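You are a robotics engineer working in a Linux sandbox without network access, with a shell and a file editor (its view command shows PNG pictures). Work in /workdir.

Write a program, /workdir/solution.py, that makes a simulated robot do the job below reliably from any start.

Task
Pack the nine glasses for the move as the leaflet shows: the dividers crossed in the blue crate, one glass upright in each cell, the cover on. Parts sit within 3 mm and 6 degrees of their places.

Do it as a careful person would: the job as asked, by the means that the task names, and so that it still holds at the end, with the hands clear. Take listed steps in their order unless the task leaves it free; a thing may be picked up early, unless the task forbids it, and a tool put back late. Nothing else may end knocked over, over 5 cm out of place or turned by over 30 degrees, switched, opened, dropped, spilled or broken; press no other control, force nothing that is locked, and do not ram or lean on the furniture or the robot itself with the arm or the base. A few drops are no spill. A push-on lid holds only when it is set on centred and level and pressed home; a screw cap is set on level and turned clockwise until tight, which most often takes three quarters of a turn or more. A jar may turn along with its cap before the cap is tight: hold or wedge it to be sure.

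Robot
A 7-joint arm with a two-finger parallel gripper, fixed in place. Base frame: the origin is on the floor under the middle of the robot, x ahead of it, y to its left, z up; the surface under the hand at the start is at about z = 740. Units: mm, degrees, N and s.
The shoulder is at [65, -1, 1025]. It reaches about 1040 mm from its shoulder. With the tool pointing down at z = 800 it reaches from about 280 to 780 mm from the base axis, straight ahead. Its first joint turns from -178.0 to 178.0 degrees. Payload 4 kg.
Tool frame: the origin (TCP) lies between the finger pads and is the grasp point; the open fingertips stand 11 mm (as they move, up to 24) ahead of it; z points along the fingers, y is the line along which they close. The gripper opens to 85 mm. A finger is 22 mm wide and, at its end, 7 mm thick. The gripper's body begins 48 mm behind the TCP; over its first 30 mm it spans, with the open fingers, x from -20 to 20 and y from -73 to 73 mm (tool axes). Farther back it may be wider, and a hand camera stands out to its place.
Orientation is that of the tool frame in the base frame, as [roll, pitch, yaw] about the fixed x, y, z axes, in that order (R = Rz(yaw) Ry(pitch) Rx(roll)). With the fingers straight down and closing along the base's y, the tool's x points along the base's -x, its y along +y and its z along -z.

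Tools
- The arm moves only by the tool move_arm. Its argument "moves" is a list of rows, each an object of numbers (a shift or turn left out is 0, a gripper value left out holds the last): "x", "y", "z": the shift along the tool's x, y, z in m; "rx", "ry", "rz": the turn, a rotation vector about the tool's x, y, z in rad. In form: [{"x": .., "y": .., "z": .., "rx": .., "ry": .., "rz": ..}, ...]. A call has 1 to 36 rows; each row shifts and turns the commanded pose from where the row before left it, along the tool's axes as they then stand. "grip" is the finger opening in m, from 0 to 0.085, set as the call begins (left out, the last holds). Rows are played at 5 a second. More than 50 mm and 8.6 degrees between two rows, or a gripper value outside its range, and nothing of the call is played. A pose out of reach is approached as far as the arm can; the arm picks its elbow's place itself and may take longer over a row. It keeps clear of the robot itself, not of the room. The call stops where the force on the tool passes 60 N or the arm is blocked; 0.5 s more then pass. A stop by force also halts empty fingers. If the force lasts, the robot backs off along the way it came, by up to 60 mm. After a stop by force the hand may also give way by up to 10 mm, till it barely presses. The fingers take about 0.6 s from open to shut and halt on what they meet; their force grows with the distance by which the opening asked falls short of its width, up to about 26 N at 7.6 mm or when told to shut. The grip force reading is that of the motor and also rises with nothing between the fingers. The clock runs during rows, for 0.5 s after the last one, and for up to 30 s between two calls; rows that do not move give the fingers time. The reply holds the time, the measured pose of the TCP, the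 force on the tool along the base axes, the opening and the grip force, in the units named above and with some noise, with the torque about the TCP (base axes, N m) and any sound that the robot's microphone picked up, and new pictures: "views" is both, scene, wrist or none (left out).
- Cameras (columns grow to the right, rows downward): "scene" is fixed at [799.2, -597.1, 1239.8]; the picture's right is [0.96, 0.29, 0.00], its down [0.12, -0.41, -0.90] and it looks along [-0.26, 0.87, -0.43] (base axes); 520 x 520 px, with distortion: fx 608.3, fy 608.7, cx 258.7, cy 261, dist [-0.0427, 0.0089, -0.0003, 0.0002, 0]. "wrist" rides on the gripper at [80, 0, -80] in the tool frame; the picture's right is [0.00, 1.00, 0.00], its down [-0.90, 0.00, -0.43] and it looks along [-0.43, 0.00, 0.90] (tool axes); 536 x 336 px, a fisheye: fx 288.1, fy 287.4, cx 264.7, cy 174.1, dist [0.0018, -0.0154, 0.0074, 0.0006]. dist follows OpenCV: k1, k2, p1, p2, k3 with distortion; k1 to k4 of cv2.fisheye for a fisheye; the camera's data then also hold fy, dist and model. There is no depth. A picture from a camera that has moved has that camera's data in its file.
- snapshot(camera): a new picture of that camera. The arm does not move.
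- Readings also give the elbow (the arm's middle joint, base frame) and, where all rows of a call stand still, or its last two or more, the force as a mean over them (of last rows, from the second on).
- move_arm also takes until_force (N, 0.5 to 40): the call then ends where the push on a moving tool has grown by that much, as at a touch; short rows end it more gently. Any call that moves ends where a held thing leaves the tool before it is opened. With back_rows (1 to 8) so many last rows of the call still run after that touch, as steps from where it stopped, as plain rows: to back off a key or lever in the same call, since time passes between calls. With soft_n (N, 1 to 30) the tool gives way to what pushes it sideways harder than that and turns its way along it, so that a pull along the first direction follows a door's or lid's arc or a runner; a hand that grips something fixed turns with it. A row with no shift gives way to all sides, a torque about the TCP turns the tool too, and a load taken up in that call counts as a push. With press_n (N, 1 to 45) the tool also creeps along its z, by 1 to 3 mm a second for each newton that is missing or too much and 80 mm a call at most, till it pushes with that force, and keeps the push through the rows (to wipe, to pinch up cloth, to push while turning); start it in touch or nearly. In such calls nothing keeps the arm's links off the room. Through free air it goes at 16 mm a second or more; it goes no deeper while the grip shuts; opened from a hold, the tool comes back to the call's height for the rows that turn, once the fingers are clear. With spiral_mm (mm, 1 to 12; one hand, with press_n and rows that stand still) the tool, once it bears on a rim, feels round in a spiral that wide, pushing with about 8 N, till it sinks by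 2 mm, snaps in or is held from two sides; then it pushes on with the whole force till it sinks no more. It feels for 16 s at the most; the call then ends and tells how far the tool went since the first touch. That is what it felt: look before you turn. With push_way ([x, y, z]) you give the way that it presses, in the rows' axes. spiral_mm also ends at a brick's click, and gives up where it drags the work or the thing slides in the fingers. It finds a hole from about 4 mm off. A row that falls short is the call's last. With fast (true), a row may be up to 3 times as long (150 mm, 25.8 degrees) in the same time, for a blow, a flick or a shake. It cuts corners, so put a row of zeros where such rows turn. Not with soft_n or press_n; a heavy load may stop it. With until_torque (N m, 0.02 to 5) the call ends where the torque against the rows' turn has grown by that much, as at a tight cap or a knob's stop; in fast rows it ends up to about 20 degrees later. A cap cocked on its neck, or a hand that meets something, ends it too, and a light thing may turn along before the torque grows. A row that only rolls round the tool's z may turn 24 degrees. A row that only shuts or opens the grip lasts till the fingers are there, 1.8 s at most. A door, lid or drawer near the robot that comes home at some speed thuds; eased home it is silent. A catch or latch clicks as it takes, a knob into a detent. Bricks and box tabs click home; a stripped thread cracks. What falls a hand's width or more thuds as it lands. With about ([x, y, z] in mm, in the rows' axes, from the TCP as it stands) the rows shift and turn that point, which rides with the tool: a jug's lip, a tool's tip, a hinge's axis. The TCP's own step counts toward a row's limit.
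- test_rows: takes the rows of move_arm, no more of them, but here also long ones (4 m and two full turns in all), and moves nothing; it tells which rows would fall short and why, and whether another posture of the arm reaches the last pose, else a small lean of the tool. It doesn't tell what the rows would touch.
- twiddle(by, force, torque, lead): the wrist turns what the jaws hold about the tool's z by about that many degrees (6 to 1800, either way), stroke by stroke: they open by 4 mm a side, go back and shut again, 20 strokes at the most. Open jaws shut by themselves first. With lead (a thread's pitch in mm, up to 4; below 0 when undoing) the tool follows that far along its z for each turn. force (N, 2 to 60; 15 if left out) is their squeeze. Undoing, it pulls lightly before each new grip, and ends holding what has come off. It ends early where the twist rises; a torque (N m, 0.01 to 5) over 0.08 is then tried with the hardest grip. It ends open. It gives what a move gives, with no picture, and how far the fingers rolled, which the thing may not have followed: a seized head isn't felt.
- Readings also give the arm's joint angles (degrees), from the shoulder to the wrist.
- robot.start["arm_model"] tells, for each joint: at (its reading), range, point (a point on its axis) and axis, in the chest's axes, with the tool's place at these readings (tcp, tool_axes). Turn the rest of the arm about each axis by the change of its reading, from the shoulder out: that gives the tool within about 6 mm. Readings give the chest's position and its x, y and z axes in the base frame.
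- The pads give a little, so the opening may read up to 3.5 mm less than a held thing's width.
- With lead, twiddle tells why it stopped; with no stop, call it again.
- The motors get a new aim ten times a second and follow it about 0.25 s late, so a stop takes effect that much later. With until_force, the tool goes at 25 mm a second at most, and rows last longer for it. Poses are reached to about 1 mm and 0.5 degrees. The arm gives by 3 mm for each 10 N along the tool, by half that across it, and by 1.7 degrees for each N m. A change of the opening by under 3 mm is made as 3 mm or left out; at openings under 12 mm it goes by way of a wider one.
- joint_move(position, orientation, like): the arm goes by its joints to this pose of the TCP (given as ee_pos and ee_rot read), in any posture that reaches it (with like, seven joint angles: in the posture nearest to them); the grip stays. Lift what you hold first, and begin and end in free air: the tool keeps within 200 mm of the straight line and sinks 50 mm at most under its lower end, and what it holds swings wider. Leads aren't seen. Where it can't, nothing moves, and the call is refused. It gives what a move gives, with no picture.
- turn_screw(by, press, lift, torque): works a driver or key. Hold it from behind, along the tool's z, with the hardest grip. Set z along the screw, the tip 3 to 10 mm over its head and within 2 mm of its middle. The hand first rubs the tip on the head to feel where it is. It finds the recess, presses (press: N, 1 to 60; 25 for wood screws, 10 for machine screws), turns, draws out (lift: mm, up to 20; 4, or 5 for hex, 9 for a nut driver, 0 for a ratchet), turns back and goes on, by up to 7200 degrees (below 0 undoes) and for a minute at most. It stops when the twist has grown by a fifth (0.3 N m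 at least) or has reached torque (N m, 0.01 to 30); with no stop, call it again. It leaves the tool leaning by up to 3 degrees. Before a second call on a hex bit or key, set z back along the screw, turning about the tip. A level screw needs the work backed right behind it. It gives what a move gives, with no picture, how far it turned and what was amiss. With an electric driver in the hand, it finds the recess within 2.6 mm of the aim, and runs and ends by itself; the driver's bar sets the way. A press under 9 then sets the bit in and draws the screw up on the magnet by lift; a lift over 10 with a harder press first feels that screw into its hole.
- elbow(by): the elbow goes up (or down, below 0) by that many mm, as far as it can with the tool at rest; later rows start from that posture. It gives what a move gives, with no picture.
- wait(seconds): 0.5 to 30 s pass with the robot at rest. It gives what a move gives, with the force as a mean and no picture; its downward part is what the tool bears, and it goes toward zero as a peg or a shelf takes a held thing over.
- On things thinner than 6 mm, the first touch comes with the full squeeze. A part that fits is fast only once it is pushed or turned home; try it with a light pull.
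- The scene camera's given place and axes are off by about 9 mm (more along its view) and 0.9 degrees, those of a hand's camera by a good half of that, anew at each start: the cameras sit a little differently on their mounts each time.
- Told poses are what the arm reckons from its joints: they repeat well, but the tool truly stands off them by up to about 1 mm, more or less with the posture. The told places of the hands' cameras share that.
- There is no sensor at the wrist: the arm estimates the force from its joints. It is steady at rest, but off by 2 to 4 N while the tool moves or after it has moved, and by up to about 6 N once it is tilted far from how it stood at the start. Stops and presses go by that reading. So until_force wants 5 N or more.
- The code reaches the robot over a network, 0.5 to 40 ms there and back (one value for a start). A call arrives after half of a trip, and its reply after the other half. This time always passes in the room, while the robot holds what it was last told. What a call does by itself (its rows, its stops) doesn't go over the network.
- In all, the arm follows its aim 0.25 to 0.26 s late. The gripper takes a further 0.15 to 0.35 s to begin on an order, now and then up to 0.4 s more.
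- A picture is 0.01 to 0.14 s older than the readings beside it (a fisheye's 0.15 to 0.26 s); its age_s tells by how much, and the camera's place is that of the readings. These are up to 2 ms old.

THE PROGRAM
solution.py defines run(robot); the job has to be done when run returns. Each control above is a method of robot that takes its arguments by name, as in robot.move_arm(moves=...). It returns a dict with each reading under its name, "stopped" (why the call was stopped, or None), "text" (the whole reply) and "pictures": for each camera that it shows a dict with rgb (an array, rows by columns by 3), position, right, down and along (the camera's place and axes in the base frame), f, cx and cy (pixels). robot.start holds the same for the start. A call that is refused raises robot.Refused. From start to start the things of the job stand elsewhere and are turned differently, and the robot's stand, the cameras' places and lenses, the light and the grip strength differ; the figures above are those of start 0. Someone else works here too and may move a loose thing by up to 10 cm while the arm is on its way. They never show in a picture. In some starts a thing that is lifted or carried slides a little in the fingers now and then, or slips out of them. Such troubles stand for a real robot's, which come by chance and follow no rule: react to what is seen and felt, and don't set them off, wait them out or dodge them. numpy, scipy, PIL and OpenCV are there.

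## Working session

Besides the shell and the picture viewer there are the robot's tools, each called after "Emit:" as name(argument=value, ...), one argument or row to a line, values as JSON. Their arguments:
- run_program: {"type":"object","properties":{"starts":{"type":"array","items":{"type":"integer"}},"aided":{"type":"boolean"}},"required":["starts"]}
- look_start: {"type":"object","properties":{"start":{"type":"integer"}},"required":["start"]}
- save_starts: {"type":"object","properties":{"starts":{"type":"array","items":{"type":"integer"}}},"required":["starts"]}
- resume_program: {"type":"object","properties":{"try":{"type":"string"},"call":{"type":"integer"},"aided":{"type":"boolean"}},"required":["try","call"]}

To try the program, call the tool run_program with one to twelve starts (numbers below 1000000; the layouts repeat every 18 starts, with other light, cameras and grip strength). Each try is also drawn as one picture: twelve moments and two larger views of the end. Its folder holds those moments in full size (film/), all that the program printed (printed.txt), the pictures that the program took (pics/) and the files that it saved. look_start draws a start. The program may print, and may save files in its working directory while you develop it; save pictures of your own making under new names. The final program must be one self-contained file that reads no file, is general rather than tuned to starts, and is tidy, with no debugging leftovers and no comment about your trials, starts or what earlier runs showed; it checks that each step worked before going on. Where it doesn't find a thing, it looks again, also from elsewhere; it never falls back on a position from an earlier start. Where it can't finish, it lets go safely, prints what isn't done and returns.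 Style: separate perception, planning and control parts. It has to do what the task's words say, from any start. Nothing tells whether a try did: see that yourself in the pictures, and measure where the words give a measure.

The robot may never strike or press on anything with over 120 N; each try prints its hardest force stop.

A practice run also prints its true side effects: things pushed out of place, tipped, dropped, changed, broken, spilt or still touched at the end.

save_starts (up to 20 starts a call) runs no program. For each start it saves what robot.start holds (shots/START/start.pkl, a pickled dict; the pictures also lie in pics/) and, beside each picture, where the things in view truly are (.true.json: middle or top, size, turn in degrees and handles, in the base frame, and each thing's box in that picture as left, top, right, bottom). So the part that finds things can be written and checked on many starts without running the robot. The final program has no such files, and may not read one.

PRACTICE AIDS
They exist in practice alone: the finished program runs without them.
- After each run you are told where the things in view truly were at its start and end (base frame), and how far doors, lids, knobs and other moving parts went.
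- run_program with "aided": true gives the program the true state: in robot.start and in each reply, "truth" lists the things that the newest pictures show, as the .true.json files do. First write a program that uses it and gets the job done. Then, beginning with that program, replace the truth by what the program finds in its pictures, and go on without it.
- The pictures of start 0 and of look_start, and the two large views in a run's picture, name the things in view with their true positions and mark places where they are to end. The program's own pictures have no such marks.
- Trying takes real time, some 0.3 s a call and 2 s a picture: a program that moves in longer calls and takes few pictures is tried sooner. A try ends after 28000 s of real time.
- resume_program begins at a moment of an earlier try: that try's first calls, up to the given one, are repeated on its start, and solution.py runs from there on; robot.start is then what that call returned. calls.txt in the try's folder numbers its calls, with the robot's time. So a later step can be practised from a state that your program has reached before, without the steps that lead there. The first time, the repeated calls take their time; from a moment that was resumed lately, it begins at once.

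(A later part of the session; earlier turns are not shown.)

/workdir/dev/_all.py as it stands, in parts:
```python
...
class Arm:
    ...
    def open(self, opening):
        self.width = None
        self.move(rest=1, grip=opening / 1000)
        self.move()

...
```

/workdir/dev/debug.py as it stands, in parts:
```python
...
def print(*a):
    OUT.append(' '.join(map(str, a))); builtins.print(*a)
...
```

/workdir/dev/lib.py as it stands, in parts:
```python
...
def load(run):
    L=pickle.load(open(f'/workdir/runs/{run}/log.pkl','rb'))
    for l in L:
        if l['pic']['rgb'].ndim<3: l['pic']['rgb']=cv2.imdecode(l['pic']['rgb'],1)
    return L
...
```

Emit:
run_program(
  starts=[54,55,56,57,58,59,60,61,62,63],
  aided=true,
)

```text
start 54: the program ran to its end; ended at 565 s after 378 calls; force stops 0; side effects: none; picture: runs/022_start54/film.png
truly, at the start (base frame, mm): card divider middle [610.0, 175.0, 777.0], turned 45.0 degrees; card divider middle [632.0, 153.0, 777.0], turned 45.0 degrees; card divider middle [654.0, 131.0, 777.0], turned 45.0 degrees; card divider middle [676.0, 109.0, 777.0], turned 45.0 degrees; juice glass middle [135.0, 449.0, 791.0], turned 47.0 degrees; juice glass middle [238.0, 516.0, 791.0], turned -9.0 degrees; juice glass middle [310.0, 550.0, 791.0], turned -45.0 degrees; juice glass middle [224.0, 387.0, 791.0], turned -91.0 degrees; juice glass middle [298.0, 427.0, 791.0], turned 50.0 degrees; juice glass middle [369.0, 491.0, 791.0], turned -45.0 degrees; juice glass middle [288.0, 262.0, 791.0], turned 9.0 degrees; juice glass middle [369.0, 372.0, 791.0], turned -45.0 degrees; juice glass middle [403.0, 185.0, 791.0], turned 45.0 degrees; crate cover middle [793.0, 27.0, 794.0], turned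 -24.0 degrees
truly, at the end (base frame, mm): crate cover middle [509.0, 277.0, 828.0], turned 45.0 degrees; glass crate middle [509.0, 276.0, 779.0], turned -45.0 degrees; black work board middle [534.0, 251.0, 754.0], turned -45.0 degrees; leaflet middle [777.0, 483.0, 873.0], turned -41.0 degrees
The crate is packed.
time 565.1 j7 128.1 pics 90

start 55: the program ran to its end; ended at 630 s after 420 calls; force stops 0; side effects: none; picture: runs/022_start55/film.png
truly, at the start (base frame, mm): card divider middle [716.0, 139.0, 777.0], turned 45.0 degrees; card divider middle [738.0, 118.0, 777.0], turned 45.0 degrees; card divider middle [760.0, 96.0, 777.0], turned 45.0 degrees; card divider middle [782.0, 74.0, 777.0], turned 45.0 degrees; juice glass middle [363.0, 541.0, 791.0], turned -128.0 degrees; juice glass middle [321.0, 478.0, 791.0], turned -119.0 degrees; juice glass middle [419.0, 599.0, 791.0], turned 59.0 degrees; juice glass middle [356.0, 337.0, 791.0], turned -45.0 degrees; juice glass middle [419.0, 379.0, 791.0], turned 140.0 degrees; juice glass middle [475.0, 455.0, 791.0], turned -45.0 degrees; juice glass middle [172.0, 464.0, 764.0], turned -131.0 degrees; juice glass middle [400.0, 276.0, 791.0], turned -9.0 degrees; juice glass middle [534.0, 396.0, 791.0], turned -45.0 degrees; crate cover middle [870.0, -63.0, 794.0], turned 161.0 degrees; glass crate middle [615.0, 241.0, 779.0], turned -45.0 degrees; black work board middle [640.0, 216.0, 754.0], turned -45.0 degrees
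truly, at the end (base frame, mm): crate cover middle [616.0, 240.0, 828.0], turned -135.0 degrees; glass crate middle [615.0, 241.0, 779.0], turned -45.0 degrees; black work board middle [640.0, 216.0, 754.0], turned -45.0 degrees; leaflet middle [858.0, 457.0, 873.0], turned -44.0 degrees
The crate is packed.
time 630.4 j7 126.6 pics 94

start 56: the program ran to its end; ended at 2465 s after 887 calls; force stops 0; side effects: pressed on wally- with the arm or base; picture: runs/022_start56/film.png
truly, at the start (base frame, mm): card divider middle [610.0, 104.0, 777.0], turned 45.0 degrees; card divider middle [632.0, 82.0, 777.0], turned 45.0 degrees; card divider middle [654.0, 60.0, 777.0], turned 45.0 degrees; card divider middle [676.0, 38.0, 777.0], turned 45.0 degrees; juice glass middle [191.0, 361.0, 791.0], turned -45.0 degrees; juice glass middle [243.0, 405.0, 791.0], turned -32.0 degrees; juice glass middle [254.0, 613.0, 764.0], turned -137.0 degrees; juice glass middle [248.0, 288.0, 791.0], turned 132.0 degrees; juice glass middle [310.0, 361.0, 791.0], turned -45.0 degrees; juice glass middle [369.0, 420.0, 791.0], turned -45.0 degrees; juice glass middle [217.0, 574.0, 764.0], turned 37.0 degrees; juice glass middle [122.0, 491.0, 764.0], turned 40.0 degrees; juice glass middle [428.0, 361.0, 791.0], turned -45.0 degrees; crate cover middle [718.0, -117.0, 794.0], turned -147.0 degrees; glass crate middle [509.0, 205.0, 779.0], turned -45.0 degrees; black work board middle [534.0, 180.0, 754.0], turned -45.0 degrees
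truly, at the end (base frame, mm): card divider middle [530.0, 227.0, 782.0], turned -45.0 degrees; card divider middle [488.0, 184.0, 782.0], turned -45.0 degrees; card divider middle [530.0, 184.0, 782.0], turned 45.0 degrees; card divider middle [489.0, 226.0, 782.0], turned 45.0 degrees; juice glass middle [550.0, 164.0, 796.0], turned -108.0 degrees; juice glass middle [508.0, 206.0, 796.0], turned -101.0 degrees; juice glass middle [466.0, 164.0, 796.0], turned -50.0 degrees; juice glass middle [467.0, 247.0, 796.0], turned 75.0 degrees; juice glass middle [550.0, 246.0, 796.0], turned -98.0 degrees; juice glass middle [593.0, 205.0, 796.0], turned -97.0 degrees; juice glass middle [425.0, 205.0, 796.0], turned -144.0 degrees; juice glass middle [122.0, 491.0, 764.0], turned 40.0 degrees; juice glass middle [509.0, 289.0, 796.0], turned -90.0 degrees; crate cover middle [718.0, -117.0, 794.0], turned -147.0 degrees; glass crate middle [509.0, 205.0, 779.0], turned -45.0 degrees; black work board middle [534.0, 180.0, 754.0], turned -45.0 degrees
finding the crate: a move through free air was stopped
finding the crate: a move through free air was stopped
finding the crate: a move through free air was stopped
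glass 7: the glass has moved
glass 7: a move through free air was stopped
glass 7: a move through free air was stopped
glass 9: a move through free air was stopped
glass 9: a move through free air was stopped
glass 9: a move through free air was stopped
glass 9: a move through free air was stopped
glass 9: a move through free air was stopped
glass 9: a move through free air was stopped
glass 9: a move through free air was stopped
glass 9: a move through free air was stopped
glass 9: a move through free air was stopped
glass 9: a move through free air was stopped
Not done: glass 9, checking the cells, the cover
time 2465.5 j7 166.6 pics 199

start 57: the program ran to its end; ended at 565 s after 383 calls; force stops 0; side effects: none; picture: runs/022_start57/film.png
truly, at the start (base frame, mm): card divider middle [646.0, 69.0, 777.0], turned 45.0 degrees; card divider middle [667.0, 47.0, 777.0], turned 45.0 degrees; card divider middle [689.0, 25.0, 777.0], turned 45.0 degrees; card divider middle [711.0, 3.0, 777.0], turned 45.0 degrees; juice glass middle [238.0, 323.0, 791.0], turned -152.0 degrees; juice glass middle [282.0, 407.0, 791.0], turned -135.0 degrees; juice glass middle [345.0, 444.0, 791.0], turned -45.0 degrees; juice glass middle [286.0, 266.0, 791.0], turned -45.0 degrees; juice glass middle [345.0, 325.0, 791.0], turned -45.0 degrees; juice glass middle [404.0, 385.0, 791.0], turned -45.0 degrees; juice glass middle [489.0, 18.0, 791.0], turned 60.0 degrees; juice glass middle [396.0, 250.0, 791.0], turned 143.0 degrees; juice glass middle [464.0, 325.0, 791.0], turned -45.0 degrees; crate cover middle [811.0, -135.0, 794.0], turned -176.0 degrees; glass crate middle [544.0, 170.0, 779.0], turned -45.0 degrees; black work board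 middle [569.0, 145.0, 754.0], turned -45.0 degrees
truly, at the end (base frame, mm): crate cover middle [544.0, 170.0, 828.0], turned -135.0 degrees; glass crate middle [545.0, 170.0, 779.0], turned -45.0 degrees; black work board middle [569.0, 145.0, 754.0], turned -45.0 degrees; leaflet middle [753.0, 441.0, 873.0], turned -45.0 degrees
glass 2: the glass has moved
The crate is packed.
time 565.5 j7 124.0 pics 97

start 58: the program ran to its end; ended at 723 s after 481 calls; force stops 0; side effects: none; picture: runs/022_start58/film.png
truly, at the start (base frame, mm): card divider middle [539.0, 175.0, 777.0], turned 45.0 degrees; card divider middle [561.0, 153.0, 777.0], turned 45.0 degrees; card divider middle [583.0, 131.0, 777.0], turned 45.0 degrees; card divider middle [605.0, 109.0, 777.0], turned 45.0 degrees; juice glass middle [95.0, 480.0, 791.0], turned -55.0 degrees; juice glass middle [216.0, 513.0, 791.0], turned -31.0 degrees; juice glass middle [181.0, 678.0, 764.0], turned 41.0 degrees; juice glass middle [180.0, 372.0, 791.0], turned -45.0 degrees; juice glass middle [239.0, 431.0, 791.0], turned -45.0 degrees; juice glass middle [298.0, 491.0, 791.0], turned -45.0 degrees; juice glass middle [230.0, 287.0, 791.0], turned -102.0 degrees; juice glass middle [274.0, 220.0, 791.0], turned -133.0 degrees; juice glass middle [358.0, 431.0, 791.0], turned -45.0 degrees; crate cover middle [745.0, 20.0, 794.0], turned 54.0 degrees; glass crate middle [438.0, 276.0, 779.0], turned -45.0 degrees; black work board middle [463.0, 251.0, 754.0], turned -45.0 degrees
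truly, at the end (base frame, mm): crate cover middle [438.0, 277.0, 828.0], turned 45.0 degrees; glass crate middle [438.0, 276.0, 779.0], turned -45.0 degrees; black work board middle [463.0, 251.0, 754.0], turned -45.0 degrees; leaflet middle [666.0, 532.0, 873.0], turned -45.0 degrees
glass 4: the glass is not between the fingers
glass 6: the part slipped out of the fingers
The crate is packed.
time 723.1 j7 138.7 pics 115

start 59: the program ran to its end; ended at 544 s after 356 calls; force stops 0; side effects: none; picture: runs/022_start59/film.png
truly, at the start (base frame, mm): card divider middle [504.0, 210.0, 777.0], turned 45.0 degrees; card divider middle [526.0, 188.0, 777.0], turned 45.0 degrees; card divider middle [548.0, 166.0, 777.0], turned 45.0 degrees; card divider middle [570.0, 144.0, 777.0], turned 45.0 degrees; juice glass middle [62.0, 464.0, 791.0], turned 146.0 degrees; juice glass middle [122.0, 548.0, 791.0], turned -128.0 degrees; juice glass middle [204.0, 585.0, 791.0], turned -45.0 degrees; juice glass middle [134.0, 382.0, 791.0], turned -55.0 degrees; juice glass middle [195.0, 448.0, 791.0], turned -81.0 degrees; juice glass middle [263.0, 526.0, 791.0], turned -45.0 degrees; juice glass middle [215.0, 262.0, 791.0], turned 92.0 degrees; juice glass middle [281.0, 199.0, 791.0], turned -134.0 degrees; juice glass middle [322.0, 467.0, 791.0], turned -45.0 degrees; crate cover middle [684.0, 36.0, 794.0], turned 73.0 degrees; glass crate middle [403.0, 311.0, 779.0], turned -45.0 degrees; black work board middle [428.0, 286.0, 754.0], turned -45.0 degrees
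truly, at the end (base frame, mm): crate cover middle [402.0, 312.0, 828.0], turned 135.0 degrees; glass crate middle [403.0, 311.0, 779.0], turned -45.0 degrees; black work board middle [428.0, 286.0, 754.0], turned -45.0 degrees; leaflet middle [605.0, 586.0, 873.0], turned -44.0 degrees
The crate is packed.
time 543.9 j7 135.5 pics 86

start 60: the program ran to its end; ended at 689 s after 458 calls; force stops 0; side effects: none; picture: runs/022_start60/film.png
truly, at the start (base frame, mm): card divider middle [610.0, 175.0, 777.0], turned 45.0 degrees; card divider middle [632.0, 153.0, 777.0], turned 45.0 degrees; card divider middle [654.0, 131.0, 777.0], turned 45.0 degrees; card divider middle [676.0, 109.0, 777.0], turned 45.0 degrees; juice glass middle [158.0, 474.0, 791.0], turned 165.0 degrees; juice glass middle [250.0, 491.0, 791.0], turned -45.0 degrees; juice glass middle [310.0, 550.0, 791.0], turned -45.0 degrees; juice glass middle [209.0, 397.0, 791.0], turned 170.0 degrees; juice glass middle [310.0, 431.0, 791.0], turned -45.0 degrees; juice glass middle [369.0, 491.0, 791.0], turned -45.0 degrees; juice glass middle [355.0, 347.0, 791.0], turned -100.0 degrees; juice glass middle [191.0, 629.0, 764.0], turned -141.0 degrees; juice glass middle [428.0, 431.0, 791.0], turned -45.0 degrees; crate cover middle [764.0, -48.0, 794.0], turned 80.0 degrees; glass crate middle [509.0, 276.0, 779.0], turned -45.0 degrees; black work board middle [534.0, 251.0, 754.0], turned -45.0 degrees
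truly, at the end (base frame, mm): crate cover middle [508.0, 275.0, 828.0], turned 135.0 degrees; glass crate middle [509.0, 276.0, 779.0], turned -45.0 degrees; black work board middle [534.0, 251.0, 754.0], turned -45.0 degrees; leaflet middle [763.0, 461.0, 873.0], turned -48.0 degrees
glass 1: the glass has moved
The crate is packed.
time 689.1 j7 122.5 pics 108

start 61: the program ran to its end; ended at 658 s after 438 calls; force stops 0; side effects: none; picture: runs/022_start61/film.png
truly, at the start (base frame, mm): card divider middle [575.0, 210.0, 777.0], turned 45.0 degrees; card divider middle [597.0, 188.0, 777.0], turned 45.0 degrees; card divider middle [619.0, 166.0, 777.0], turned 45.0 degrees; card divider middle [641.0, 144.0, 777.0], turned 45.0 degrees; juice glass middle [167.0, 452.0, 791.0], turned -126.0 degrees; juice glass middle [122.0, 514.0, 791.0], turned 62.0 degrees; juice glass middle [276.0, 663.0, 791.0], turned -57.0 degrees; juice glass middle [242.0, 386.0, 791.0], turned -35.0 degrees; juice glass middle [274.0, 467.0, 791.0], turned -45.0 degrees; juice glass middle [334.0, 526.0, 791.0], turned -45.0 degrees; juice glass middle [386.0, 188.0, 791.0], turned -60.0 degrees; juice glass middle [108.0, 618.0, 764.0], turned -136.0 degrees; juice glass middle [328.0, 407.0, 791.0], turned -146.0 degrees; crate cover middle [745.0, 7.0, 794.0], turned -49.0 degrees; black work board middle [498.0, 286.0, 754.0], turned -45.0 degrees; glass crate middle [474.0, 311.0, 779.0], turned -45.0 degrees
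truly, at the end (base frame, mm): crate cover middle [472.0, 311.0, 828.0], turned -45.0 degrees; glass crate middle [473.0, 311.0, 779.0], turned -45.0 degrees; black work board middle [498.0, 286.0, 754.0], turned -45.0 degrees; leaflet middle [719.0, 489.0, 873.0], turned -45.0 degrees
The crate is packed.
time 657.6 j7 132.5 pics 97

start 62: the program ran to its end; ended at 755 s after 478 calls; force stops 0; side effects: none; picture: runs/022_start62/film.png
truly, at the start (base frame, mm): card divider middle [610.0, 104.0, 777.0], turned 45.0 degrees; card divider middle [632.0, 82.0, 777.0], turned 45.0 degrees; card divider middle [654.0, 60.0, 777.0], turned 45.0 degrees; card divider middle [676.0, 38.0, 777.0], turned 45.0 degrees; juice glass middle [127.0, 371.0, 791.0], turned 126.0 degrees; juice glass middle [250.0, 420.0, 791.0], turned -45.0 degrees; juice glass middle [315.0, 563.0, 791.0], turned 35.0 degrees; juice glass middle [239.0, 283.0, 791.0], turned -117.0 degrees; juice glass middle [317.0, 372.0, 791.0], turned 56.0 degrees; juice glass middle [369.0, 420.0, 791.0], turned -45.0 degrees; juice glass middle [192.0, 564.0, 764.0], turned 45.0 degrees; juice glass middle [391.0, 301.0, 791.0], turned 43.0 degrees; juice glass middle [436.0, 42.0, 791.0], turned 3.0 degrees; crate cover middle [762.0, -145.0, 794.0], turned -9.0 degrees; glass crate middle [509.0, 205.0, 779.0], turned -45.0 degrees; black work board middle [534.0, 180.0, 754.0], turned -45.0 degrees
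truly, at the end (base frame, mm): crate cover middle [509.0, 206.0, 828.0], turned 45.0 degrees; glass crate middle [509.0, 206.0, 779.0], turned -45.0 degrees; black work board middle [534.0, 180.0, 754.0], turned -45.0 degrees; leaflet middle [760.0, 406.0, 873.0], turned -42.0 degrees
The crate is packed.
time 755.2 j7 139.8 pics 100

start 63: the program ran to its end; ended at 615 s after 404 calls; force stops 0; side effects: none; picture: runs/022_start63/film.png
truly, at the start (base frame, mm): card divider middle [646.0, 69.0, 777.0], turned 45.0 degrees; card divider middle [668.0, 47.0, 777.0], turned 45.0 degrees; card divider middle [689.0, 25.0, 777.0], turned 45.0 degrees; card divider middle [711.0, 3.0, 777.0], turned 45.0 degrees; juice glass middle [223.0, 296.0, 791.0], turned 74.0 degrees; juice glass middle [286.0, 385.0, 791.0], turned -45.0 degrees; juice glass middle [345.0, 444.0, 791.0], turned -45.0 degrees; juice glass middle [299.0, 233.0, 791.0], turned 95.0 degrees; juice glass middle [380.0, 304.0, 791.0], turned 156.0 degrees; juice glass middle [404.0, 385.0, 791.0], turned -45.0 degrees; juice glass middle [128.0, 433.0, 764.0], turned 12.0 degrees; juice glass middle [361.0, 131.0, 791.0], turned -70.0 degrees; juice glass middle [609.0, 303.0, 791.0], turned 139.0 degrees; crate cover middle [836.0, -82.0, 794.0], turned 123.0 degrees
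truly, at the end (base frame, mm): crate cover middle [544.0, 169.0, 828.0], turned 135.0 degrees; glass crate middle [545.0, 170.0, 779.0], turned -45.0 degrees; black work board middle [569.0, 145.0, 754.0], turned -45.0 degrees; leaflet middle [807.0, 371.0, 873.0], turned -37.0 degrees
glass 4: the glass has moved
The crate is packed.
time 614.6 j7 136.8 pics 99
```

```bash
cd /workdir/runs; cut -c1-260 022_start56/out.txt | sed -n '1,45p'; cat 022_start56/calls.txt | sed -n '25,45p'
```

```text
    #0 call 1 locate_crate/search_crate JOINTS [0, 0, 0, 0, 0, 0, 0] model [  0.1  75.1 171.2]
    #1 call 3 locate_crate/search_crate/look/go 
    UNWIND [-120.2, -12.1, -125.5, 103.5, -19.7, 46.0, 20.7] -> [-139.8, -42.1, -83.0, 90.0, -41.9, 94.7, -125.1] [456.0, -60.3, 1044.5]
    call 5 SLOW 8.0 rows 0
    #2 call 8 locate_crate/look/go 
    UNWIND [-157.4, -43.5, -145.8, 51.7, -36.4, 111.0, 146.2] -> [-140.0, -41.9, -83.3, 90.0, -41.9, 94.7, -124.8] [456.3, -60.6, 1044.7]
    call 10 SLOW 14.2 rows 0
    #3 call 13 locate_crate/look/go 
    UNWIND [-137.1, -28.6, -146.7, 72.4, -15.0, 83.4, 73.9] -> [-140.1, -42.3, -82.7, 90.0, -42.3, 95.0, -124.6] [456.6, -60.8, 1044.8]
    call 15 SLOW 10.7 rows 0
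    #4 call 17 locate_crate/look/go 
    UNWIND [-91.7, -12.0, -119.6, 104.6, -11.3, 44.8, 0.8] -> [-139.8, -42.0, -83.2, 90.0, -41.8, 94.6, -125.1] [456.3, -60.5, 1044.3]
    call 19 SLOW 7.0 rows 0
    #5 call 21 locate_crate/look/go JOINTS [-139.6, -15.8, -137.4, 114.6, -37.1, 35.7, 51.3] model [13.9 28.8 26.3]
    UNWIND [-132.9, -9.6, -132.4, 104.6, -23.3, 47.8, 36.4] -> [-139.7, -42.4, -82.5, 90.1, -42.2, 94.8, -124.8] [456.3, -60.4, 1044.5]
    call 23 SLOW 8.8 rows 0
    #6 call 25 locate_crate/look/go JOINTS [-127.2, -41.8, -126.0, 87.4, -35.5, 69.3, -27.3] model [ 0.3 59.2 58.8]
    UNWIND [-127.3, -34.7, -122.1, 71.9, -29.1, 88.4, -33.7] -> [-140.1, -42.2, -83.0, 90.0, -42.1, 94.9, -124.6] [456.2, -61.3, 1044.2]
    call 27 SLOW 5.2 rows 0
    #7 call 29 locate_crate/look/go JOINTS [-114.3, -63.7, -106.0, 66.7, -34.9, 90.7, -99.2] model [ 17.8  83.6 139.4]
    UNWIND [-119.0, -55.2, -103.2, 49.8, -29.7, 108.7, -99.1] -> [-139.9, -41.8, -83.2, 90.1, -41.9, 94.4, -125.2] [456.5, -61.3, 1045.0]
    call 31 SLOW 2.5 rows 0
    #8 call 34 locate_crate/look_down/look/go 
    UNWIND [-151.4, -17.7, -132.0, 96.4, -39.2, 64.5, 77.4] -> [-139.9, -42.0, -83.0, 90.0, -42.1, 94.8, -124.9] [456.2, -60.6, 1045.0]
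    call 36 SLOW 10.8 rows 0
    #9 call 39 locate_crate/look_down/look/go JOINTS [-165.6, -35.2, -127.8, 83.2, -53.7, 74.4, 91.8] model [24.9 57.3 70.2]
    call 40 SLOW 3.0 rows 4
    UNWIND [-165.3, -33.4, -125.9, 78.0, -51.7, 79.6, 87.7] -> [-139.9, -42.2, -82.8, 90.1, -42.1, 94.9, -124.5] [456.2, -60.3, 1044.7]
    call 41 SLOW 11.4 rows 0
    #10 call 44 locate_crate/look_down/look/go JOINTS [-169.6, -35.9, -124.2, 84.4, -55.8, 78.1, 98.4] model [26.6 59.1 76.4]
    UNWIND [-169.2, -33.9, -122.4, 79.2, -53.7, 83.3, 94.1] -> [-139.7, -41.9, -82.9, 90.2, -42.0, 94.4, -124.8] [456.5, -60.6, 1045.0]
    call 46 SLOW 11.7 rows 0
    #11 call 49 locate_crate/look_down/look/go JOINTS [-160.3, -39.0, -139.2, 71.9, -49.4, 68.7, 71.4] model [21.  56.3 52.8]
    UNWIND [-160.2, -37.6, -137.2, 66.2, -47.9, 74.7, 67.5] -> [-139.8, -42.3, -82.7, 90.0, -42.1, 94.8, -124.9] [456.1, -60.6, 1044.6]
    call 51 SLOW 10.3 rows 0
    #12 call 54 locate_crate/look_down/look/go 
    UNWIND [-114.4, 7.4, -119.7, 115.9, -13.0, 49.3, 47.6] -> [-139.9, -42.0, -82.9, 90.2, -42.1, 94.7, -124.5] [456.0, -61.0, 1044.7]
    call 56 SLOW 9.4 rows 0
    #13 call 59 locate_crate/look_down/look/go 
    UNWIND [-97.0, -18.2, -130.6, 96.1, -22.4, 48.5, 18.5] -> [-140.0, -41.9, -83.4, 89.9, -41.8, 94.6, -124.9] [456.7, -60.7, 1044.7]
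    call 61 SLOW 7.9 rows 0
    #14 call 64 locate_crate/look_down/look/go JOINTS [-46.1, -52.9, -50.4, 127.9, -58.2, 77.1, 55.2] model [17.3 37.8 37.4]
    #15 call 66 locate_crate/look_down/look/go JOINTS [-62.2, -64.4, -73.1, 88.8, -73.7, 82.5, 23.2] model [18.9 45.7 43.5]
    call 67 t=257.9 locate_crate/look_down/look/go p=[154.6, 477.3, 1002.1] F=[2.2, 1.6, -0.4] op=85.0 stop=stopped in row 5: the arm was blocked; the commanded pose is 
finding the crate: a move through free air was stopped
25 105.4 s snapshot
26 107.4 s move_arm
27 112.6 s joint_move
28 117.0 s move_arm
29 117.0 s snapshot
30 118.9 s move_arm
31 121.4 s joint_move
32 129.1 s move_arm
33 130.0 s move_arm
34 130.0 s snapshot
35 131.4 s move_arm
36 142.2 s joint_move
37 149.9 s move_arm
38 150.9 s move_arm
39 150.9 s snapshot
40 153.9 s move_arm
41 165.3 s joint_move
42 173.0 s move_arm
43 173.9 s move_arm
44 173.9 s snapshot
45 175.2 s move_arm
```

View /workdir/runs/022_start56/film.png

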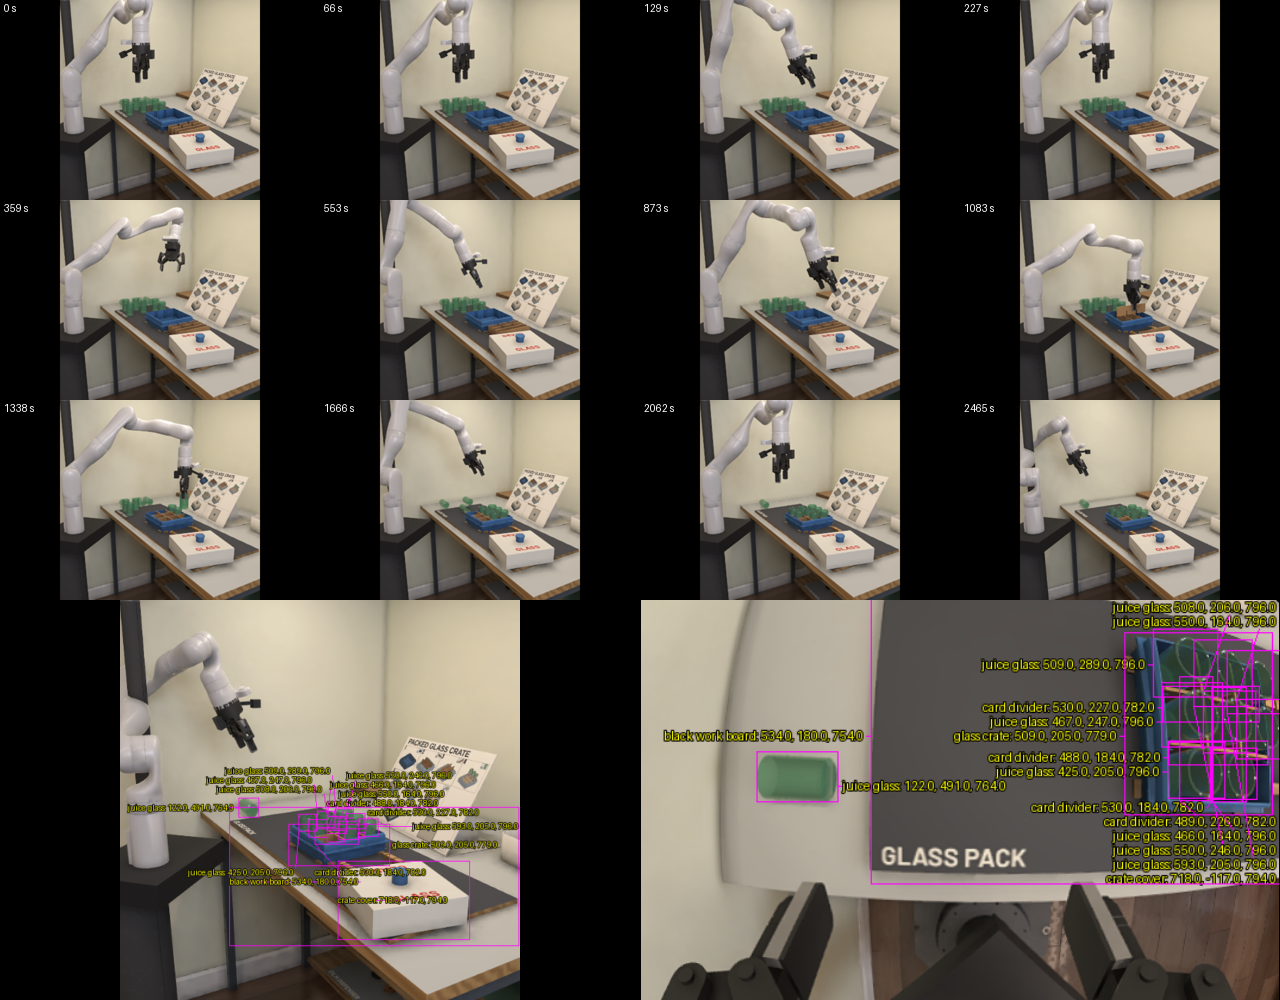

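Emit:
save_starts(
  starts=[56,64,65,66,67,68,69,70,71,72,73,74,75,76,77,78,79,80,81,82],
)

```text
shots/56: start.pkl, pics/000_scene.true.json, pics/000_wrist.true.json
shots/64: start.pkl, pics/000_scene.true.json, pics/000_wrist.true.json
shots/65: start.pkl, pics/000_scene.true.json, pics/000_wrist.true.json
shots/66: start.pkl, pics/000_scene.true.json, pics/000_wrist.true.json
shots/67: start.pkl, pics/000_scene.true.json, pics/000_wrist.true.json
shots/68: start.pkl, pics/000_scene.true.json, pics/000_wrist.true.json
shots/69: start.pkl, pics/000_scene.true.json, pics/000_wrist.true.json
shots/70: start.pkl, pics/000_scene.true.json, pics/000_wrist.true.json
shots/71: start.pkl, pics/000_scene.true.json, pics/000_wrist.true.json
shots/72: start.pkl, pics/000_scene.true.json, pics/000_wrist.true.json
shots/73: start.pkl, pics/000_scene.true.json, pics/000_wrist.true.json
shots/74: start.pkl, pics/000_scene.true.json, pics/000_wrist.true.json
shots/75: start.pkl, pics/000_scene.true.json, pics/000_wrist.true.json
shots/76: start.pkl, pics/000_scene.true.json, pics/000_wrist.true.json
shots/77: start.pkl, pics/000_scene.true.json, pics/000_wrist.true.json
shots/78: start.pkl, pics/000_scene.true.json, pics/000_wrist.true.json
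shots/79: start.pkl, pics/000_scene.true.json, pics/000_wrist.true.json
shots/80: start.pkl, pics/000_scene.true.json, pics/000_wrist.true.json
shots/81: start.pkl, pics/000_scene.true.json, pics/000_wrist.true.json
shots/82: start.pkl, pics/000_scene.true.json, pics/000_wrist.true.json
```

Emit:
save_starts(
  starts=[83,84,85,86,87,88,89,90,91,92,93,94,95,96,97,98,99,38,20,41],
)

```text
shots/83: start.pkl, pics/000_scene.true.json, pics/000_wrist.true.json
shots/84: start.pkl, pics/000_scene.true.json, pics/000_wrist.true.json
shots/85: start.pkl, pics/000_scene.true.json, pics/000_wrist.true.json
shots/86: start.pkl, pics/000_scene.true.json, pics/000_wrist.true.json
shots/87: start.pkl, pics/000_scene.true.json, pics/000_wrist.true.json
shots/88: start.pkl, pics/000_scene.true.json, pics/000_wrist.true.json
shots/89: start.pkl, pics/000_scene.true.json, pics/000_wrist.true.json
shots/90: start.pkl, pics/000_scene.true.json, pics/000_wrist.true.json
shots/91: start.pkl, pics/000_scene.true.json, pics/000_wrist.true.json
shots/92: start.pkl, pics/000_scene.true.json, pics/000_wrist.true.json
shots/93: start.pkl, pics/000_scene.true.json, pics/000_wrist.true.json
shots/94: start.pkl, pics/000_scene.true.json, pics/000_wrist.true.json
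shots/95: start.pkl, pics/000_scene.true.json, pics/000_wrist.true.json
shots/96: start.pkl, pics/000_scene.true.json, pics/000_wrist.true.json
shots/97: start.pkl, pics/000_scene.true.json, pics/000_wrist.true.json
shots/98: start.pkl, pics/000_scene.true.json, pics/000_wrist.true.json
shots/99: start.pkl, pics/000_scene.true.json, pics/000_wrist.true.json
shots/38: start.pkl, pics/000_scene.true.json, pics/000_wrist.true.json
shots/20: start.pkl, pics/000_scene.true.json, pics/000_wrist.true.json
shots/41: start.pkl, pics/000_scene.true.json, pics/000_wrist.true.json
```

```bash
cd /workdir; python - <<'E'
import pickle,os,numpy as np
np.set_printoptions(precision=0,suppress=True,linewidth=200)
for k in sorted(map(int,os.listdir('shots')),key=lambda k:(k%18,k)):
    s=pickle.load(open(f'shots/{k}/start.pkl','rb'))
    print(k%18,k,np.array(s['ee_pos']),np.array(s['ee_rot']),np.array(s['joint angles']),'elbow',np.array(s['elbow']))
E
```

```text
0 0 [ 132.  430. 1051.] [180.   0. 180.] [79. 18. -2. 84.  0. 78. 99.] elbow [  89.  125. 1426.]
0 72 [ 431.  -79. 1061.] [ 180.    0. -180.] [  24.   11.   44.   94.   -8.   78. -158.] elbow [ 143.   29. 1436.]
0 90 [ 166.  419. 1038.] [180.   0. 180.] [ 76.  18.   0.  87.  -0.  76. 105.] elbow [  96.  123. 1426.]
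1 1 [ 355.  282. 1098.] [180.   0. 180.] [ 39.  13.  -6.  82.   1.  85. 135.] elbow [ 138.   56. 1434.]
1 73 [ 435.  325. 1058.] [180.   0. 180.] [ 39.  26.  -2.  70.   1.  83. 138.] elbow [ 206.  113. 1403.]
1 91 [ 167.  428. 1062.] [180.   0. 180.] [ 72.  18.  -5.  81.   2.  80. 103.] elbow [ 106.  125. 1424.]
2 2 [ 454.  144. 1003.] [-180.    0. -180.] [-13.  24. -48.  93.  19.  72. 142.] elbow [ 223.  -46. 1410.]
2 20 [ 313.  316. 1006.] [180.   0. 180.] [ 51.  16.  -0.  96.   0.  68. 129.] elbow [ 135.   84. 1430.]
2 38 [ 353.  311. 1051.] [-180.    0. -180.] [ 42.  17.  -6.  86.   2.  78. 132.] elbow [ 154.   78. 1428.]
2 56 [ 456.  -61. 1045.] [180.   0. 180.] [-140.  -41.  -84.   90.  -41.   94. -126.] elbow [ 267.  190. 1338.]
2 74 [ 451.   88. 1062.] [180.   0. 180.] [-32.  24. -66.  88.  22.  82. 145.] elbow [ 199.  -96. 1410.]
2 92 [ 125.  439. 1010.] [-180.    0.  180.] [81. 20. -0. 88.  0. 71. 99.] elbow [  87.  143. 1419.]
3 3 [ 432. -158. 1111.] [-180.    0.  180.] [  -0.   13.   30.   81.   -6.   88. -150.] elbow [ 156.   -6. 1434.]
3 75 [ 453. -163. 1072.] [ 180.    0. -180.] [   7.   18.   42.   84.  -12.   83. -145.] elbow [ 194.   10. 1424.]
3 93 [ 306.  332. 1087.] [-180.    0.  180.] [ 52.  14.  -2.  83.   0.  83. 126.] elbow [ 127.   76. 1433.]
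4 4 [ 288.  358. 1043.] [ 180.    0. -180.] [ 57.  17.  -1.  87.   0.  76. 122.] elbow [ 130.   97. 1428.]
4 76 [ 478.  258. 1029.] [180.   0. 180.] [ 18.  28. -22.  76.  10.  79. 140.] elbow [ 245.   55. 1399.]
4 94 [ 270.  372. 1067.] [ 180.    0. -180.] [ 60.  16.  -0.  83.   0.  80. 120.] elbow [ 123.   99. 1429.]
5 5 [ 403.  144. 1084.] [-180.    0.  180.] [-20.  14. -54.  89.  12.  83. 145.] elbow [ 152.  -41. 1434.]
5 41 [ 346.  303. 1080.] [-180.    0.  180.] [ 44.  15.  -3.  83.   1.  82. 133.] elbow [ 140.   70. 1432.]
5 77 [ 422.   10. 1106.] [ 180.    0. -180.] [121. -35.  77.  90.  35.  97. 139.] elbow [ 191. -199. 1372.]
5 95 [ 155.  343. 1088.] [ 180.    0. -180.] [ 74.   6.  -0.  92.   0.  82. 106.] elbow [  77.   41. 1443.]
6 6 [ 199.  414. 1030.] [180.   0. 180.] [ 70.  19.  -1.  87.   0.  74. 108.] elbow [ 110.  124. 1424.]
6 78 [ 516.    6. 1044.] [-180.    0. -180.] [-37.  35. -67.  80.  32.  86. 152.] elbow [ 243. -149. 1373.]
6 96 [ 413.  203. 1107.] [-180.   -0. -180.] [ 10.  15. -27.  80.   7.  87. 144.] elbow [ 164.   11. 1432.]
7 7 [ 282.  364. 1101.] [-180.    0. -180.] [ 58.  15.  -0.  78.   0.  86. 122.] elbow [ 123.   92. 1430.]
7 79 [ 347.  301. 1020.] [-180.    0. -180.] [ 45.  16.  -2.  92.   0.  72. 133.] elbow [ 147.   80. 1429.]
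7 97 [ 164.  453. 1007.] [-180.    0. -180.] [ 78.  23.   1.  84.  -0.  72. 104.] elbow [ 101.  160. 1412.]
8 8 [ 442. -126. 1087.] [ 180.    0. -180.] [   0.   13.   24.   85.   -5.   83. -156.] elbow [ 154.   -5. 1435.]
8 80 [ 267.  376. 1014.] [-180.    0. -180.] [ 59.  18.  -2.  90.   1.  71. 118.] elbow [ 131.  110. 1425.]
8 98 [ 452.  -10. 1029.] [ 180.    0. -180.] [124. -45.  81.  97.  44.  91. 135.] elbow [ 233. -237. 1326.]
9 9 [ 525. -142. 1007.] [-180.    0. -180.] [   9.   29.   42.   81.  -20.   77. -146.] elbow [ 268.   25. 1390.]
9 81 [ 417.  196. 1096.] [180.   0. 180.] [  5.  15. -31.  82.   8.  85. 143.] elbow [ 168.    4. 1431.]
9 99 [ 529.   52. 1024.] [-180.    0. -180.] [-27.  34. -58.  80.  29.  82. 150.] elbow [ 263. -111. 1376.]
10 10 [ 379.  204. 1106.] [180.   0. 180.] [ 10.  11. -28.  85.   5.  86. 142.] elbow [ 135.    7. 1439.]
10 64 [ 348.  236. 1090.] [ 180.   -0. -180.] [ 26.   9. -16.  89.   2.  82. 138.] elbow [ 121.   24. 1440.]
10 82 [ 342.  376. 1044.] [180.   0. 180.] [ 53.  22.   0.  79.  -0.  79. 127.] elbow [ 161.  126. 1414.]
11 11 [ 377.  198. 1104.] [180.   0. 180.] [  0.  11. -39.  86.   7.  85. 141.] elbow [ 139.   -7. 1438.]
11 65 [  97.  449. 1049.] [-180.    0. -180.] [83. 20. -3. 82.  1. 79. 94.] elbow [  82.  141. 1421.]
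11 83 [ 166.  390. 1106.] [-180.    0. -180.] [ 74.  12.  -0.  81.   0.  86. 105.] elbow [  89.   86. 1436.]
12 12 [ 447. -109. 1049.] [-180.    0. -180.] [   8.   14.   30.   92.   -7.   76. -156.] elbow [ 164.    7. 1432.]
12 66 [ 496.  -16. 1009.] [-180.    0. -180.] [-40.  31. -60.  89.  27.  76. 157.] elbow [ 216. -142. 1389.]
12 84 [ 460.  -24. 1086.] [180.   0. 180.] [124. -42.  80.  87.  42.  99. 141.] elbow [ 223. -224. 1342.]
13 13 [ 292.  356. 1100.] [ 180.    0. -180.] [ 57.  15.   1.  79.  -0.  86. 124.] elbow [ 124.   90. 1431.]
13 67 [ 482.  250. 1090.] [-180.   -0. -180.] [ 18.  27. -22.  66.  10.  89. 142.] elbow [ 239.   52. 1402.]
13 85 [ 460.  -16. 1068.] [-180.    0. -180.] [  52.   35.   94.   90.  -35.   93. -138.] elbow [ 220.  187. 1366.]
14 14 [ 455.   69. 1046.] [-180.    0. -180.] [-34.  25. -64.  90.  23.  80. 147.] elbow [ 196. -102. 1410.]
14 68 [ 231.  398. 1007.] [180.   0. 180.] [ 66.  19.   0.  91.   0.  70. 114.] elbow [ 120.  123. 1423.]
14 86 [ 470.  273. 1041.] [-180.    0. -180.] [ 23.  27. -17.  74.   8.  81. 140.] elbow [ 236.   69. 1401.]
15 15 [ 224.  401. 1069.] [180.   0. 180.] [ 67.  17.  -1.  82.   0.  81. 112.] elbow [ 114.  111. 1427.]
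15 69 [ 493.  -86. 1052.] [-180.    0.  180.] [  10.   20.   30.   84.  -10.   80. -159.] elbow [ 202.   18. 1420.]
15 87 [ 194.  431. 1039.] [-180.    0.  180.] [ 72.  20.  -0.  83.   0.  77. 107.] elbow [ 109.  136. 1420.]
16 16 [ 538.  -73. 1034.] [-180.   -0. -180.] [  17.   28.   43.   78.  -19.   81. -155.] elbow [ 255.   53. 1394.]
16 70 [ 414.  199. 1080.] [-180.    0. -180.] [  4.  16. -33.  84.   9.  82. 142.] elbow [ 173.    2. 1430.]
16 88 [ 459.  323. 1020.] [ 180.    0. -180.] [ 34.  30.  -8.  72.   4.  78. 138.] elbow [ 235.  111. 1391.]
17 17 [ 419.  206. 1110.] [ 180.    0. -180.] [ 11.  16. -26.  78.   7.  88. 144.] elbow [ 170.   15. 1431.]
17 71 [ 212.  365. 1030.] [ 180.    0. -180.] [ 66.  13.  -1.  94.   0.  72. 112.] elbow [ 104.   86. 1434.]
17 89 [ 453.  300. 1031.] [180.   0. 180.] [ 30.  27. -12.  75.   6.  79. 138.] elbow [ 227.   89. 1401.]
```

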